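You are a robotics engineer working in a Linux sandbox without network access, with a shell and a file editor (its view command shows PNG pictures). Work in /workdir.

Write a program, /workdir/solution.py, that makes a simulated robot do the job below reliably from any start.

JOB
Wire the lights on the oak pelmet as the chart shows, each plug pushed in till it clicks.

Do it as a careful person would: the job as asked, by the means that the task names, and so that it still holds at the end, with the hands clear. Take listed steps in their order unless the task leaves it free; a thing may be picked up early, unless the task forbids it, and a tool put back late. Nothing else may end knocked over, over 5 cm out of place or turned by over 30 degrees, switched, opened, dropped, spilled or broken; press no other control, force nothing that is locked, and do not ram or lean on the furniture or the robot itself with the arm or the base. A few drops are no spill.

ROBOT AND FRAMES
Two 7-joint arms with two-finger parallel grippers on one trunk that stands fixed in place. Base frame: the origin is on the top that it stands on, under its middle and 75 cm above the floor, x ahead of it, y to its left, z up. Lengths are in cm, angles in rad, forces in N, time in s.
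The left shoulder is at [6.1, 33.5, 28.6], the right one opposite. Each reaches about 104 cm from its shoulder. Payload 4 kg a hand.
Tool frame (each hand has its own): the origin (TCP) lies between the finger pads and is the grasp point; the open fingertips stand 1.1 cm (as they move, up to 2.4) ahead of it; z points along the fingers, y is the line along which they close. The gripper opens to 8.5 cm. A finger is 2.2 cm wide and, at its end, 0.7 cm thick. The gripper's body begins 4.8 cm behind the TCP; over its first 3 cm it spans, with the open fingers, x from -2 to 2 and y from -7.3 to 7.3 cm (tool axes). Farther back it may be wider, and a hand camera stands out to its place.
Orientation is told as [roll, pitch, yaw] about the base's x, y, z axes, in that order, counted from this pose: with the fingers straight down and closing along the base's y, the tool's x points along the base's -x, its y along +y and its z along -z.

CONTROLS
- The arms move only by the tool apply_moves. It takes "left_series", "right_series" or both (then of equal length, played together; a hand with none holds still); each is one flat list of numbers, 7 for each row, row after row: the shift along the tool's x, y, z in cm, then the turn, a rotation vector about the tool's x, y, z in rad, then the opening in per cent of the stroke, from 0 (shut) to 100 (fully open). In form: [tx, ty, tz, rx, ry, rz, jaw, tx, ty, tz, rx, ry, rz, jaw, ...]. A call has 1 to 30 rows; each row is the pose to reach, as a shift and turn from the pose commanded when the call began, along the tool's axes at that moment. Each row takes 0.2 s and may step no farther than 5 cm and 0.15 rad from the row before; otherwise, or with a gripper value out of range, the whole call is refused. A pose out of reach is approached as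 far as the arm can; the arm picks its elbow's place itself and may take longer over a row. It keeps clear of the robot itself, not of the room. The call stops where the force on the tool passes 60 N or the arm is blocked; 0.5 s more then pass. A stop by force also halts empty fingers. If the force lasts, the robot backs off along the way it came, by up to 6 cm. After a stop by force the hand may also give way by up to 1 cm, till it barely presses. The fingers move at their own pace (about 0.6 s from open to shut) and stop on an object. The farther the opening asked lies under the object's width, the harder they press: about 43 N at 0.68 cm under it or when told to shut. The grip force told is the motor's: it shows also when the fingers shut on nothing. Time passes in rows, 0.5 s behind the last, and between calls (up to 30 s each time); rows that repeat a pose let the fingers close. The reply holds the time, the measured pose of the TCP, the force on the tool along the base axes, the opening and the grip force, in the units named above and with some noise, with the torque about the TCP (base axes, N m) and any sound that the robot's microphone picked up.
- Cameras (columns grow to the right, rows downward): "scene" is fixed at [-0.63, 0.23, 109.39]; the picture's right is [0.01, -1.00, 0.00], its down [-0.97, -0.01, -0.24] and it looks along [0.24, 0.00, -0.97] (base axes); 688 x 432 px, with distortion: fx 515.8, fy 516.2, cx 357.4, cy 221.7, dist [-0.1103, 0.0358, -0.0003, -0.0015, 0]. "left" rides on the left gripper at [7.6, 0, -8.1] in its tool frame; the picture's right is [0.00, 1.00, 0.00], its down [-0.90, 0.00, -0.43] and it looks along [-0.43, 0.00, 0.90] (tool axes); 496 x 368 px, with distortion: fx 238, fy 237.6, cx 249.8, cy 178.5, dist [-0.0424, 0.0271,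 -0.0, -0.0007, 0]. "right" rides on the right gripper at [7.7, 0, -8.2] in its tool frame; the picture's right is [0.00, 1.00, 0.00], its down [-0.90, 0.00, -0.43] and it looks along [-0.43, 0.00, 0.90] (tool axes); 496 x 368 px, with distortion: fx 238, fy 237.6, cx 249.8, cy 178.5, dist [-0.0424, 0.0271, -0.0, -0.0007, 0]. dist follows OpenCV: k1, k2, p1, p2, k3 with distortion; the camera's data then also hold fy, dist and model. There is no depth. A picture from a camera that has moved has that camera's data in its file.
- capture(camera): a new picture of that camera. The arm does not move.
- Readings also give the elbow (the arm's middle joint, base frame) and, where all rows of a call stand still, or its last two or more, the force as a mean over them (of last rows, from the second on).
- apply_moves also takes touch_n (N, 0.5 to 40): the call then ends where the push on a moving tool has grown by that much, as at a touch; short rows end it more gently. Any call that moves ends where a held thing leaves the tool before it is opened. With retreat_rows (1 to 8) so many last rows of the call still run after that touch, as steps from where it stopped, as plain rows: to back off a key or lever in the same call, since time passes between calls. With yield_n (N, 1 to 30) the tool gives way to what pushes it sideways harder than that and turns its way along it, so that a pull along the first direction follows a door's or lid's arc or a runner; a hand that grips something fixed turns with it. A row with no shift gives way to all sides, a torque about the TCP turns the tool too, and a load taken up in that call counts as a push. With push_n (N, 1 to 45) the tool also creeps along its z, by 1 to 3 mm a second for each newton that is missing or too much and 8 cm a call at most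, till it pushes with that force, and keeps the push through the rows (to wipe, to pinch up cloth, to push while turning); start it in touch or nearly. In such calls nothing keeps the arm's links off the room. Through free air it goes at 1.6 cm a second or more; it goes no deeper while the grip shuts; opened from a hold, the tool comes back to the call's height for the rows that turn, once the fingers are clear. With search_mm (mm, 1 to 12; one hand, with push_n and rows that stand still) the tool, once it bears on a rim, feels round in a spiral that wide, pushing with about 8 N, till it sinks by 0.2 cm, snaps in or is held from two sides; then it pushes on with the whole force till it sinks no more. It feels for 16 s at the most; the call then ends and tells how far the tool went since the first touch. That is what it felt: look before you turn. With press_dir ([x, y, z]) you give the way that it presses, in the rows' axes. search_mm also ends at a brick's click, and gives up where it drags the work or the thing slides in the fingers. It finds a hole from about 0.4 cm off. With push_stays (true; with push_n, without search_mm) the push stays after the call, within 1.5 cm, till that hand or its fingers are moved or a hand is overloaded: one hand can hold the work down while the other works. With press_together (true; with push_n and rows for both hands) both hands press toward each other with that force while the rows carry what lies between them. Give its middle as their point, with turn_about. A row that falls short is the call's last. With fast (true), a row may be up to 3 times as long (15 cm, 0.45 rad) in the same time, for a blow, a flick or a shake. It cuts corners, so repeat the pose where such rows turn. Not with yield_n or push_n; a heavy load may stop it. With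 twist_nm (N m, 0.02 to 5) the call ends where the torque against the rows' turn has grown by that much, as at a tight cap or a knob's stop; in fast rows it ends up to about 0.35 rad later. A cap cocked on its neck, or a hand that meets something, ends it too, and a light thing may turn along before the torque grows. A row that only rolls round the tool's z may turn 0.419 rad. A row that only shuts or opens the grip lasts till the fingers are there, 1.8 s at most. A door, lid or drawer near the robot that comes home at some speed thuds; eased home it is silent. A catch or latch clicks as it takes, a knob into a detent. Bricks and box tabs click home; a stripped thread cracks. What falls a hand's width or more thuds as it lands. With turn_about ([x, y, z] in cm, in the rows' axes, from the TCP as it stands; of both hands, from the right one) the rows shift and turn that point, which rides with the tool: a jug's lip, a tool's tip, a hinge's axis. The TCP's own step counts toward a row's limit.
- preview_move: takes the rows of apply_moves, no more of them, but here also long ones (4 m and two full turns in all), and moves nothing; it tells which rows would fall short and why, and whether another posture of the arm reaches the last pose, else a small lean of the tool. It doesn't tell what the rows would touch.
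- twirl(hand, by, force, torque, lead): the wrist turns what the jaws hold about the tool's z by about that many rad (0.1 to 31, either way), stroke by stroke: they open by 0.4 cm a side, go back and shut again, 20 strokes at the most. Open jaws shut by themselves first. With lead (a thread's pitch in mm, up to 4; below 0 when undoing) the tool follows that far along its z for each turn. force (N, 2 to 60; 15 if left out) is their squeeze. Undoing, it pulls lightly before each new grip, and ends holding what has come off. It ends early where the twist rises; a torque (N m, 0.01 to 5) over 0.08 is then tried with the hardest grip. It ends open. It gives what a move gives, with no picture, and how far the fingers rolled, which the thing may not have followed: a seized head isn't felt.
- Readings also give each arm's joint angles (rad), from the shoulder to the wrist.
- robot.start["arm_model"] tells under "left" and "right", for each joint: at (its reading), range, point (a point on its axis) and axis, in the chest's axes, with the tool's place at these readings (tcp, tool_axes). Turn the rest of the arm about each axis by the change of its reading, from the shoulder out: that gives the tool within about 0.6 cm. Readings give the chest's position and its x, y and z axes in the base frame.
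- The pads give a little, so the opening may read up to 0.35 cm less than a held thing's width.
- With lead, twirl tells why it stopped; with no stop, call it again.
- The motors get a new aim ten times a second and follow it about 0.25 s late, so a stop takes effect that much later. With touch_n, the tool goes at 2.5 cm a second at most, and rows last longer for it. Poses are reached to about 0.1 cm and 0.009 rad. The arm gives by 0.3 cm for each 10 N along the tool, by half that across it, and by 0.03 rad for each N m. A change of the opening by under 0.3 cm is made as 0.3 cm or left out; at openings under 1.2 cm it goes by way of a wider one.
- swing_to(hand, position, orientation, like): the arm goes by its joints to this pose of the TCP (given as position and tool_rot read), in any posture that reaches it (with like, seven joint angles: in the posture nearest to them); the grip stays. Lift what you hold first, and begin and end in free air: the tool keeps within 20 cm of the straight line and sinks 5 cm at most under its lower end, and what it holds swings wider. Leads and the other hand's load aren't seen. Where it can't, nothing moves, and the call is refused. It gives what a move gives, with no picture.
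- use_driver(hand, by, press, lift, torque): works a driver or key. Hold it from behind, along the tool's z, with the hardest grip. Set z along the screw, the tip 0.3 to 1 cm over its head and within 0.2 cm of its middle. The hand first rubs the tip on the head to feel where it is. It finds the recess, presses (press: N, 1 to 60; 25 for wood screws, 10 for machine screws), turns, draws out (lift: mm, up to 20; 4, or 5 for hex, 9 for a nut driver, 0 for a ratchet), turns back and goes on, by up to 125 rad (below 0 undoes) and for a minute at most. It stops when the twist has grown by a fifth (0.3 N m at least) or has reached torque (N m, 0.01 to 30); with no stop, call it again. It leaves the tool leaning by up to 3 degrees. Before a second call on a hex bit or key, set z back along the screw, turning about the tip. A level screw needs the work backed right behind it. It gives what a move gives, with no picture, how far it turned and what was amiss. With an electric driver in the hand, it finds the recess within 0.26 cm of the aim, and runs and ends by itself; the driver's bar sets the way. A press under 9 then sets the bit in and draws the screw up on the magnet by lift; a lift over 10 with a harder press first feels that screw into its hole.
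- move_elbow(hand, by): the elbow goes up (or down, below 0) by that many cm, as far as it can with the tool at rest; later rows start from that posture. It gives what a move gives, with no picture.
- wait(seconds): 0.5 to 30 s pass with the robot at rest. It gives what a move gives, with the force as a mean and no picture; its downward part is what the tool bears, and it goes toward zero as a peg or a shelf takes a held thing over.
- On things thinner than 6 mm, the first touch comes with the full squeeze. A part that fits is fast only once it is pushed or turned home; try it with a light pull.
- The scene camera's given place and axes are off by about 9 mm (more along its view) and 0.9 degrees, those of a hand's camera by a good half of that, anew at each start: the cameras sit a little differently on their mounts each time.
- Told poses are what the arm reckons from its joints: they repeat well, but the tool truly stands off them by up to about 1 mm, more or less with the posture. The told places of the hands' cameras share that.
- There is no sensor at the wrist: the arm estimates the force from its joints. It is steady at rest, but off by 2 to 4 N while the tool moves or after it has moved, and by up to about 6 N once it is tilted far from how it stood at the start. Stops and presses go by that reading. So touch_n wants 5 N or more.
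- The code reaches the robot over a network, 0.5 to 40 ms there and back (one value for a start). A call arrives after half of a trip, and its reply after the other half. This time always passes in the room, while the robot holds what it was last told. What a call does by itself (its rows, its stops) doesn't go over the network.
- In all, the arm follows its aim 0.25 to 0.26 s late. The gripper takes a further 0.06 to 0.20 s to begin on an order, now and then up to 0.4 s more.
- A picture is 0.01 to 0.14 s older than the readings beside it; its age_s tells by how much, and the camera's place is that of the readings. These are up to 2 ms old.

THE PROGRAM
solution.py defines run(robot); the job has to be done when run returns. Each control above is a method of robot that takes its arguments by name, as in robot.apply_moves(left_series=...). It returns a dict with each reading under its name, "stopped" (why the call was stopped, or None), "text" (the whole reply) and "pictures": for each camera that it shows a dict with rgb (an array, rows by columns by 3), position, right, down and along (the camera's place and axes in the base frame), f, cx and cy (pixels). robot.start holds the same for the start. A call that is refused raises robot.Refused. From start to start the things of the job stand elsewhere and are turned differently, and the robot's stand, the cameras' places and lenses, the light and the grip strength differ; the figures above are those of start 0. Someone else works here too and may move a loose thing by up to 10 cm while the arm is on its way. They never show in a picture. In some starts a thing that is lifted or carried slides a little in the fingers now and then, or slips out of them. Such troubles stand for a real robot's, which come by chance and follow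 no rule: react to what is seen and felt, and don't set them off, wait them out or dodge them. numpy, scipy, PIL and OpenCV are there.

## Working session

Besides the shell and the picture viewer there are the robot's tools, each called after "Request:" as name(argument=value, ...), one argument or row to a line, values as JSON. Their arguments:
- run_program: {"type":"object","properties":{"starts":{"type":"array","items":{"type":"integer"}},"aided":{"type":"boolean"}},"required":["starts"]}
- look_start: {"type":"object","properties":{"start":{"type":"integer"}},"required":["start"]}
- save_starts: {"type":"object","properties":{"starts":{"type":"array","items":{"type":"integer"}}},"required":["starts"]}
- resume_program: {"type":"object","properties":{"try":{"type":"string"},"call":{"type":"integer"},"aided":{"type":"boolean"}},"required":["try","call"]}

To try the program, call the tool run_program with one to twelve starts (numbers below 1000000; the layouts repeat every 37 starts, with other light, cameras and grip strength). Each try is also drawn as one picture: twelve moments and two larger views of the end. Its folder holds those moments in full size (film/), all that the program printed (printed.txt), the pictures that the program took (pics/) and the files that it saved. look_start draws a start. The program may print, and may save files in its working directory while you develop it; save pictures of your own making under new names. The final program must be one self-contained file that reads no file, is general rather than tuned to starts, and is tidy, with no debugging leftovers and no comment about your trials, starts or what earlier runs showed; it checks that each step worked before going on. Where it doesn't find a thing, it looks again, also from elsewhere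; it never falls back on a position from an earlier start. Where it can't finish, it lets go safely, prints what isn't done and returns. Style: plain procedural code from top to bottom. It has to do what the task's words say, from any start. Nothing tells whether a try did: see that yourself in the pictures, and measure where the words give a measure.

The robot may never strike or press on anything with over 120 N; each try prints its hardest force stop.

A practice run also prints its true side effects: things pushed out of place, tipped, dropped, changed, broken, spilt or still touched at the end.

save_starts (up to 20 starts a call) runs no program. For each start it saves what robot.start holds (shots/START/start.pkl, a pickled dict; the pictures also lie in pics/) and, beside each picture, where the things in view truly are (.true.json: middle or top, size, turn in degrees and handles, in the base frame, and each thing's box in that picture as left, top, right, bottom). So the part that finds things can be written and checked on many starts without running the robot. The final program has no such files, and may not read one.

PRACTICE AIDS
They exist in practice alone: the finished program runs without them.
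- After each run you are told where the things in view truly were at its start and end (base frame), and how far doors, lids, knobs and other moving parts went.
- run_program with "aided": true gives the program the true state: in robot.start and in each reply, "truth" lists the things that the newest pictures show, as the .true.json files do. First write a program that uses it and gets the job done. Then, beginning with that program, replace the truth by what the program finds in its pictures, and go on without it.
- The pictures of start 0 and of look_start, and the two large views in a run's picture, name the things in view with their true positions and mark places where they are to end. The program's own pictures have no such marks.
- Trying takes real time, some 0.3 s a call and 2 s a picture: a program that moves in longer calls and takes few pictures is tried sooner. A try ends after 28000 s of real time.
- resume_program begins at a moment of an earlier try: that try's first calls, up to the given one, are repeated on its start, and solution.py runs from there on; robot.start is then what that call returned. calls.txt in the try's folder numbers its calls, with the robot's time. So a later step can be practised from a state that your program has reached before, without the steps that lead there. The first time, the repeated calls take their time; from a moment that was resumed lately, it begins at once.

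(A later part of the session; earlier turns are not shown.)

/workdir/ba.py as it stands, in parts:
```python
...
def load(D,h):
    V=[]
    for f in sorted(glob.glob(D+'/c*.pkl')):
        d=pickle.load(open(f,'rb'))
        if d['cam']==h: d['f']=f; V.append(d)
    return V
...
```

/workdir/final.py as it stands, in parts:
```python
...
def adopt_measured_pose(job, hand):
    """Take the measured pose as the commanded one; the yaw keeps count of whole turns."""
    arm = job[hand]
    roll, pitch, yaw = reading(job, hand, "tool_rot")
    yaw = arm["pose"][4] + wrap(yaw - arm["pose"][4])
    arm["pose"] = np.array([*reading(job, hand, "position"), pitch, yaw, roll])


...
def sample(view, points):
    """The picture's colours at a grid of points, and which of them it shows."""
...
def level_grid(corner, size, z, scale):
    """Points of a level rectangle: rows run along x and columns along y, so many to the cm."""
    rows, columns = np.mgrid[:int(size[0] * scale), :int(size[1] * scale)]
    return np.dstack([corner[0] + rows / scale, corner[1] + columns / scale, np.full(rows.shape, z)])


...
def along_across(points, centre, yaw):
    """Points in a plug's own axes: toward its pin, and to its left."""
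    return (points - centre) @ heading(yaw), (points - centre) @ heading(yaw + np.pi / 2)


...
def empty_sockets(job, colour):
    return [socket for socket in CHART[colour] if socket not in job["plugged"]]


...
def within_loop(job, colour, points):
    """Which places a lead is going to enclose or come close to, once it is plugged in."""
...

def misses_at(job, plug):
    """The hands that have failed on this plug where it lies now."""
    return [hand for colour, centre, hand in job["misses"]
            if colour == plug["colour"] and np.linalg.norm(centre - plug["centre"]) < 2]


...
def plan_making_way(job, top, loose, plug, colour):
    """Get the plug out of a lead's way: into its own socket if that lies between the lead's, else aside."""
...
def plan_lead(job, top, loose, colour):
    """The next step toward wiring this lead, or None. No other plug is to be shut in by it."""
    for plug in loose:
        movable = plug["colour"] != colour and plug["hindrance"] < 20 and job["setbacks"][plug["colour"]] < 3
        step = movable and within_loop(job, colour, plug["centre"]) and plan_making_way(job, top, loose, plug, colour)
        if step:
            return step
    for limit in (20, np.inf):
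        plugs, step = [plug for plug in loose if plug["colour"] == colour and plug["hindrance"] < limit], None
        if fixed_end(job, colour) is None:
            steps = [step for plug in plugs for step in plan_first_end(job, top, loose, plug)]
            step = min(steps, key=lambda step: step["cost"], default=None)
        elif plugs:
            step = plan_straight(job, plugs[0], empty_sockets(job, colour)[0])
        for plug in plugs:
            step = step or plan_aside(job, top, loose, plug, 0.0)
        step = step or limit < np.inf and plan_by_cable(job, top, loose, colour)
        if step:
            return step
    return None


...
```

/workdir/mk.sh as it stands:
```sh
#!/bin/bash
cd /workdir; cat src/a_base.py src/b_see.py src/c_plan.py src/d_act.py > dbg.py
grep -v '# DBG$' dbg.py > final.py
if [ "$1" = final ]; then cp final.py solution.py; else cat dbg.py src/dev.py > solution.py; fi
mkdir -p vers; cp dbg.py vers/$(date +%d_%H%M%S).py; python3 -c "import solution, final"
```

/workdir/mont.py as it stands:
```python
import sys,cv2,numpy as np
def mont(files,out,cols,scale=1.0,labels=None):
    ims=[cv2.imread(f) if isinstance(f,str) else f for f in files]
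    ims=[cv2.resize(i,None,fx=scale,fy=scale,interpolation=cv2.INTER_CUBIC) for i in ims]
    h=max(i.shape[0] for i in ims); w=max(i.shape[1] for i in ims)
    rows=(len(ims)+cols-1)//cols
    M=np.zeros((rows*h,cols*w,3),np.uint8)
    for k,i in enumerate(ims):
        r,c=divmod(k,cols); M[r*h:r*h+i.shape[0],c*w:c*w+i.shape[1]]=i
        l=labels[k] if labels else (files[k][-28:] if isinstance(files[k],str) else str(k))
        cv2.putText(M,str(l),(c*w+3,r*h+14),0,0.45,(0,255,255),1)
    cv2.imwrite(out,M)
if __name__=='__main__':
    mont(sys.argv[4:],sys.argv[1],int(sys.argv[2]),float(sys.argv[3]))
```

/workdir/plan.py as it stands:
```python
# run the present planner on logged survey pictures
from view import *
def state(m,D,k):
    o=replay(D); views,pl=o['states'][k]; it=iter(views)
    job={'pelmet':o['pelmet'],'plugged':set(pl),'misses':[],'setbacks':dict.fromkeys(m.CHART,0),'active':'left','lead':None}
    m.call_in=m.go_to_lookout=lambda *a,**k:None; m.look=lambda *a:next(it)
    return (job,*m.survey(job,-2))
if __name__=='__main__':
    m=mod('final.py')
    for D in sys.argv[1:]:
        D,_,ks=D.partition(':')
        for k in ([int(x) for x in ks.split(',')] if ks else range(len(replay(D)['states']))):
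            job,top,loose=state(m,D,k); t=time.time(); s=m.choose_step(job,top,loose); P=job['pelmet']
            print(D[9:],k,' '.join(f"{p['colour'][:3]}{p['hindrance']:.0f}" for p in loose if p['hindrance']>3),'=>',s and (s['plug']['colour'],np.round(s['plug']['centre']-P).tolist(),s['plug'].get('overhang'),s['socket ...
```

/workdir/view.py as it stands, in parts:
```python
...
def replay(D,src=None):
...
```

```bash
cat /tmp/d1 /tmp/d2
```

```text
14 11 white:red d0 over 4 under - | S1^:whi d2 over 9 under 11 | S3:yel d0 over - under 10 | S2^:blu d5 over 1 under - | L2:blu d0 over - under 19
14 16 white:blu d0 over 2 under - | DOUT^:blu d8 over 3 under -
14 17 white:blu d0 over 13 under - | DOUT^:blu d2 over 13 under - | S2:blu d0 over - under 16
14 18 
14 22 DOUT^:blu d1 over 13 under - | S2:blu d0 over - under 15
14 23 DOUT^:blu d3 over - under - | S2:blu d0 over - under 15
14 24 white:blu d0 over 10 under - | DOUT^:blu d2 over 12 under -
14 27 DIN:blu d0 over - under 14 | DOUT^:blu d3 over 7 under - | S2:blu d2 over - under - | L2:blu d0 over - under 3
14 28 S1^:whi d8 over 1 under - | L2^:blu d1 over 9 under -
14 4 SIN^:blu d0 over - under 14 | L2:blu d0 over - under 16
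15 74 DIN:whi d0 over 1 under -
15 75 L1:whi d0 over - under 1 | L2:blu d0 over - under 14
15 76 S2^:blu d6 over 2 under - | L2:blu d0 over - under 8
15 77 
15 79 SIN:red d0 over 3 under - | white:red d3 over 1 under - | S1^:whi d0 over - under 10 | L1:whi d0 over - under 14 | L2:blu d0 over - under 16
15 80 DIN:yel d0 over - under 10 | L2^:blu d21 over 1 under - | blue:yel d5 over - under 13 | blue:yel d0 over 13 under 14
15 81 DIN:whi d0 over 7 under - | S3:yel d0 over - under 9 | S2^:blu d4 over 1 under -
15 82 L2:blu d0 over - under 18
15 83 white:blu d0 over 14 under - | white:blu d0 over 15 under - | DOUT^:blu d1 over 14 under -
15 84 DIN:blu d0 over 9 under - | S3:yel d2 over - under - | L2^:blu d2 over 6 under -
15 86 
15 87 
19 100 white:blu d0 over - under 14 | DOUT^:blu d0 over - under 14 | L2:blu d0 over - under 15
19 103 L2^:blu d2 over 7 under -
19 104 white:blu d0 over - under 12 | DOUT^:blu d0 over - under 8 | S3:yel d0 over - under 7 | S2^:blu d7 over 3 under - | L2:blu d0 over - under 20
19 105 L1:whi d0 over - under 0 | L2:blu d0 over 1 under -
19 106 L2^:blu d21 over - under - | blue:yel d13 over 1 under -
19 76 S2^:blu d6 over 2 under - | L2:blu d0 over - under 8
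19 83 white:blu d0 over 14 under - | DOUT^:blu d1 over 15 under -
19 89 S3:yel d0 over - under 11 | S2^:blu d7 over 2 under -
19 93 white:red d0 over 5 under - | S1^:whi d1 over 10 under 14 | L1:whi d0 over - under 9 | L2:blu d0 over - under 15
19 94 L1:whi d1 over - under 2
19 95 L1:whi d0 over - under 11 | L2^:blu d15 over 1 under - | S2:blu d0 over - under 4
19 99 
```

```bash
cd /workdir; python3 - <<'E'
def sub(f,a,b):
    s=open(f).read(); assert s.count(a)==1,(f,a,s.count(a)); open(f,'w').write(s.replace(a,b))
A,B,C,D='src/a_base.py','src/b_see.py','src/c_plan.py','src/d_act.py'
sub(C,'''def misses_at(job, plug):''','''def lies_on(top, plug, colour):
    """Whether the plug, or its cable just behind it, lies on top of this other lead."""
    u, v = along_across(top["points"], plug["centre"], plug["yaw"])
    crossing = all(top["shares"][colour][(abs(u + 1.2) < 3.4) & (abs(v - side) < 0.4)].sum() > 0.15 * top["scale"] ** 2
                   for side in (1.2, -1.2))
    pieces = cv2.connectedComponents((top["shares"][plug["colour"]] > 0.5).astype(np.uint8))[1]
    distance = np.hypot(u, v)
    piece = pieces.flat[np.argmin(distance)]
    return crossing and piece > 0 and distance[pieces == piece].max() > 6


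def misses_at(job, plug):''')
sub(C,'''    """The next step toward wiring this lead, or None. No other plug is to be shut in by it."""
    for plug in loose:
        movable = plug["colour"] != colour and plug["hindrance"] < 20 and job["setbacks"][plug["colour"]] < 3
        step = movable and within_loop(job, colour, plug["centre"]) and plan_making_way(job, top, loose, plug, colour)
        if step:
            return step
''','''    """The next step toward wiring this lead, or None. No other plug is to be shut in by it or carried off on it."""
    for plug in loose:
        movable = plug["colour"] != colour and plug["hindrance"] < 20 and job["setbacks"][plug["colour"]] < 3
        in_the_way = movable and (within_loop(job, colour, plug["centre"]) or lies_on(top, plug, colour))
        step = in_the_way and plan_making_way(job, top, loose, plug, colour)
        if step:
            return step
''')
E
./mk.sh; cat > lieson.py <<'E'
from plan import *
m=mod('final.py'); out=[]
for D in sys.argv[2:]:
    o=replay(D); S=o['surveys']; done=set()
    for k in range(len(S)):
        if k not in (0,) and '^' not in S[k][2]: continue
        job,top,loose=state(m,D,k); P=job['pelmet']
        for p in loose:
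            for c in m.CHART:
                if c==p['colour'] or not m.empty_sockets(job,c): continue
                u,v=m.along_across(top['points'],p['centre'],p['yaw'])
                cr=min(top['shares'][c][(abs(u+1.2)<3.4)&(abs(v-s)<0.4)].sum()/64 for s in (1.2,-1.2))
                key=(c,p['colour'],tuple(np.round(p['centre']/2)))
                if cr>0.08 and key not in done:
                    done.add(key); g=m.level_grid(p['centre']-[7,4],(11,8),0.7,16)
                    vw=min(top['views'],key=lambda w:np.linalg.norm(w['position'][:2]-p['centre']))
                    out.append((f"{D[9:]}.{k} {p['colour'][0]}{c[0]} {cr:.2f} {'ON' if m.lies_on(top,p,c) else '-'}",m.sample(vw,g)[0].astype(np.uint8)[::-1,::-1,::-1].copy()))
pickle.dump(out,open(sys.argv[1],'wb'))
E
(python3 lieson.py /tmp/l1.pkl $(head -17 /tmp/L) & python3 lieson.py /tmp/l2.pkl $(tail -n +18 /tmp/L) ; wait); python3 - <<'E'
import pickle,cv2
from mont import mont
o=pickle.load(open('/tmp/l1.pkl','rb'))+pickle.load(open('/tmp/l2.pkl','rb')); print(len(o))
mont([x[1] for x in o],'v/b.png',10,1.3,[x[0] for x in o])
E
```

```text
Traceback (most recent call last):
  File "/workdir/lieson.py", line 16, in <module>
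    vw=min(top['views'],key=lambda w:np.linalg.norm(w['position'][:2]-p['centre']))
           ~~~^^^^^^^^^
KeyError: 'views'
Traceback (most recent call last):
  File "/workdir/lieson.py", line 16, in <module>
    vw=min(top['views'],key=lambda w:np.linalg.norm(w['position'][:2]-p['centre']))
           ~~~^^^^^^^^^
KeyError: 'views'
Traceback (most recent call last):
  File "<stdin>", line 3, in <module>
FileNotFoundError: [Errno 2] No such file or directory: '/tmp/l1.pkl'
```

View /workdir/v/b.png

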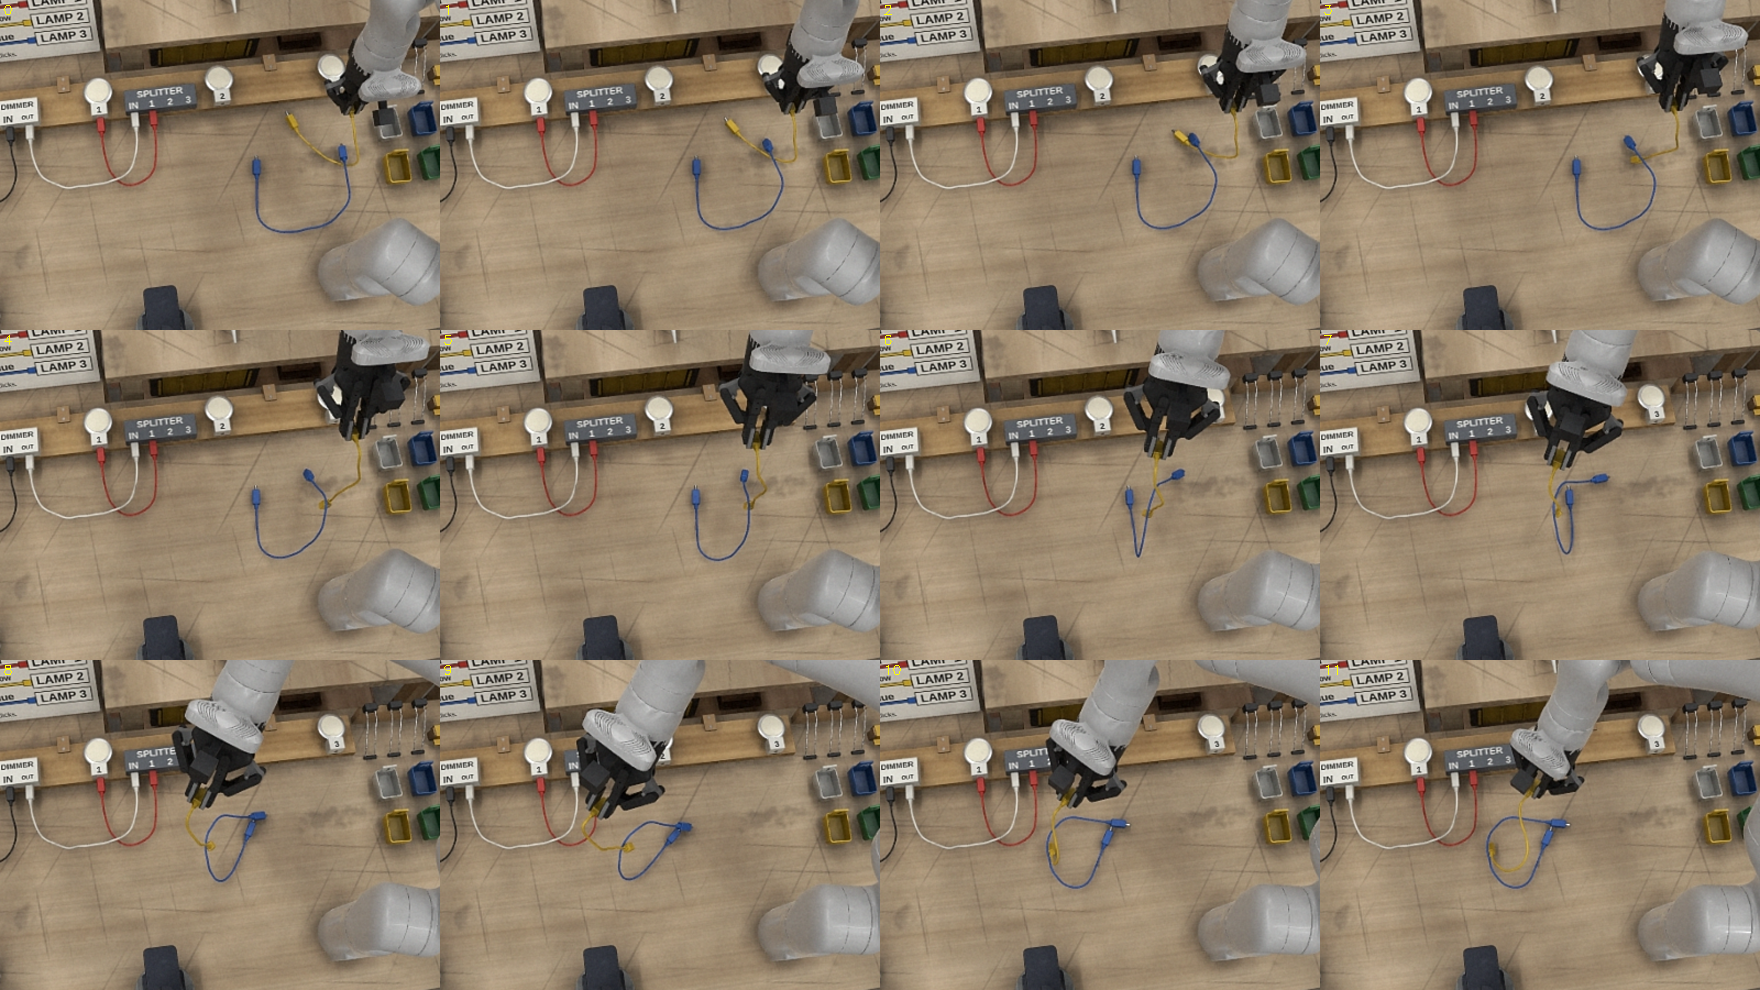

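```bash
cd /workdir; sed -i "s/min(top\['views'\],/min(o['states'][k][0],/" lieson.py; rm -f v/b.png; (timeout 560 python3 lieson.py /tmp/l1.pkl $(head -17 /tmp/L) & timeout 560 python3 lieson.py /tmp/l2.pkl $(tail -n +18 /tmp/L) ; wait); python3 - <<'E'
import pickle,cv2
from mont import mont
o=pickle.load(open('/tmp/l1.pkl','rb'))+pickle.load(open('/tmp/l2.pkl','rb')); print(len(o))
mont([x[1] for x in o],'v/b.png',10,1.3,[x[0] for x in o])
E
```

```text
20
```

View /workdir/v/b.png

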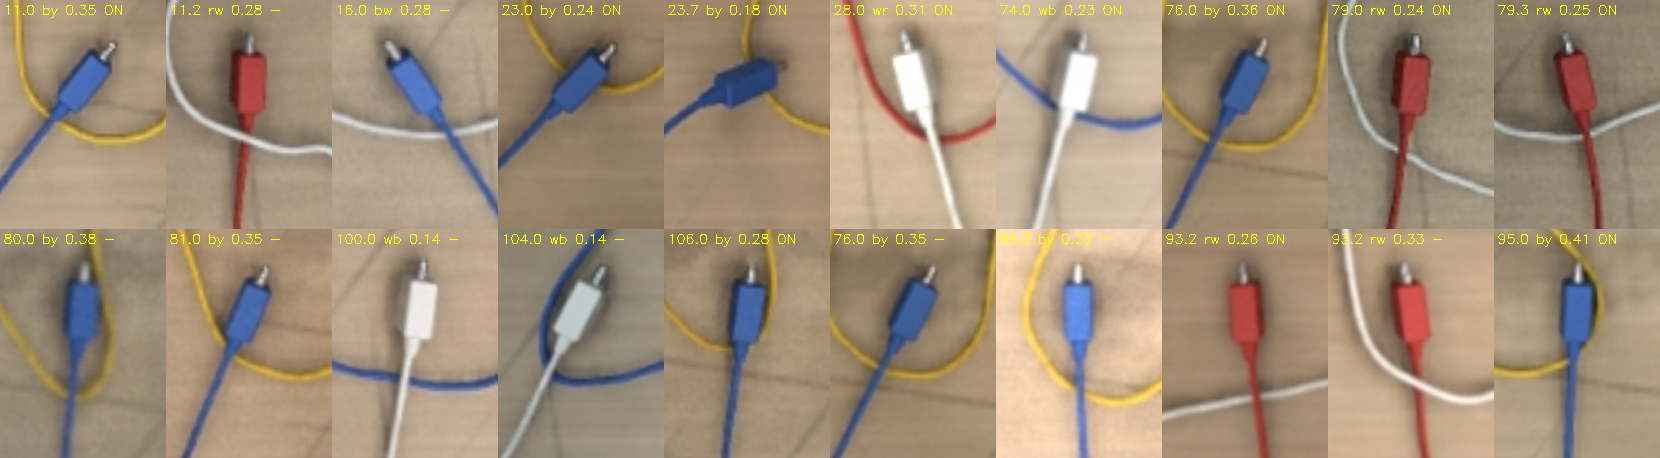

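```bash
cd /workdir; cat > lieson2.py <<'E'
from plan import *
m=mod('final.py'); out=[]
L='014_start11:0,2 014_start16:0 014_start23:0,7 014_start28:0 015_start74:0 015_start76:0 015_start79:0,3 015_start80:0,5,6 015_start81:0 019_start100:0 019_start104:0 019_start106:0,7,8 019_start76:0,7 019_start89:0,6 019_start93:2 019_start95:0,6 015_start75:3 019_start105:2 019_start94:3'
for e in L.split():
    D,ks=e.split(':')
    for k in map(int,ks.split(',')):
        job,top,loose=state(m,D,k); out.append((D,k,job,top,loose))
pickle.dump(out,open('/tmp/tops.pkl','wb'))
E
python3 lieson2.py; cat > lieson3.py <<'E'
from plan import *
m=mod('final.py'); o=[]
for D,k,job,top,loose in pickle.load(open('/tmp/tops.pkl','rb')):
    for p in loose:
        for c in m.CHART:
            if c==p['colour']: continue
            u,v=m.along_across(top['points'],p['centre'],p['yaw']); d=np.hypot(u,v)
            cr=min(top['shares'][c][(abs(u+1.2)<3.4)&(abs(v-s)<0.4)].sum()/64 for s in (1.2,-1.2))
            if cr<0.06: continue
            def neck(f):
                for t in np.arange(0.9,-1,-0.05):
                    l=cv2.connectedComponents(((f>t)&(top['shares'][c]+top['shares'][p['colour']]>0.05)).astype(np.uint8))[1]; q=l.flat[d.argmin()]
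                    if q>0 and d[l==q].max()>6: return t
                return -1
            own=top['shares'][p['colour']]
            g=m.level_grid(p['centre']-[6,4],(10,8),0.7,14); vw=min(replay(D)['states'][k][0],key=lambda w:np.linalg.norm(w['position'][:2]-p['centre']))
            o.append((f"{cr:.2f} {neck(own):.2f} {neck(own-top['shares'][c]):.2f}"+' ON'*bool(m.lies_on(top,p,c)),m.sample(vw,g)[0].astype(np.uint8)[::-1,::-1,::-1].copy()))
mont([x[1] for x in o],'v/b.png',10,1.55,[x[0] for x in o])
E
python3 lieson3.py
```

```text
(no output)
```

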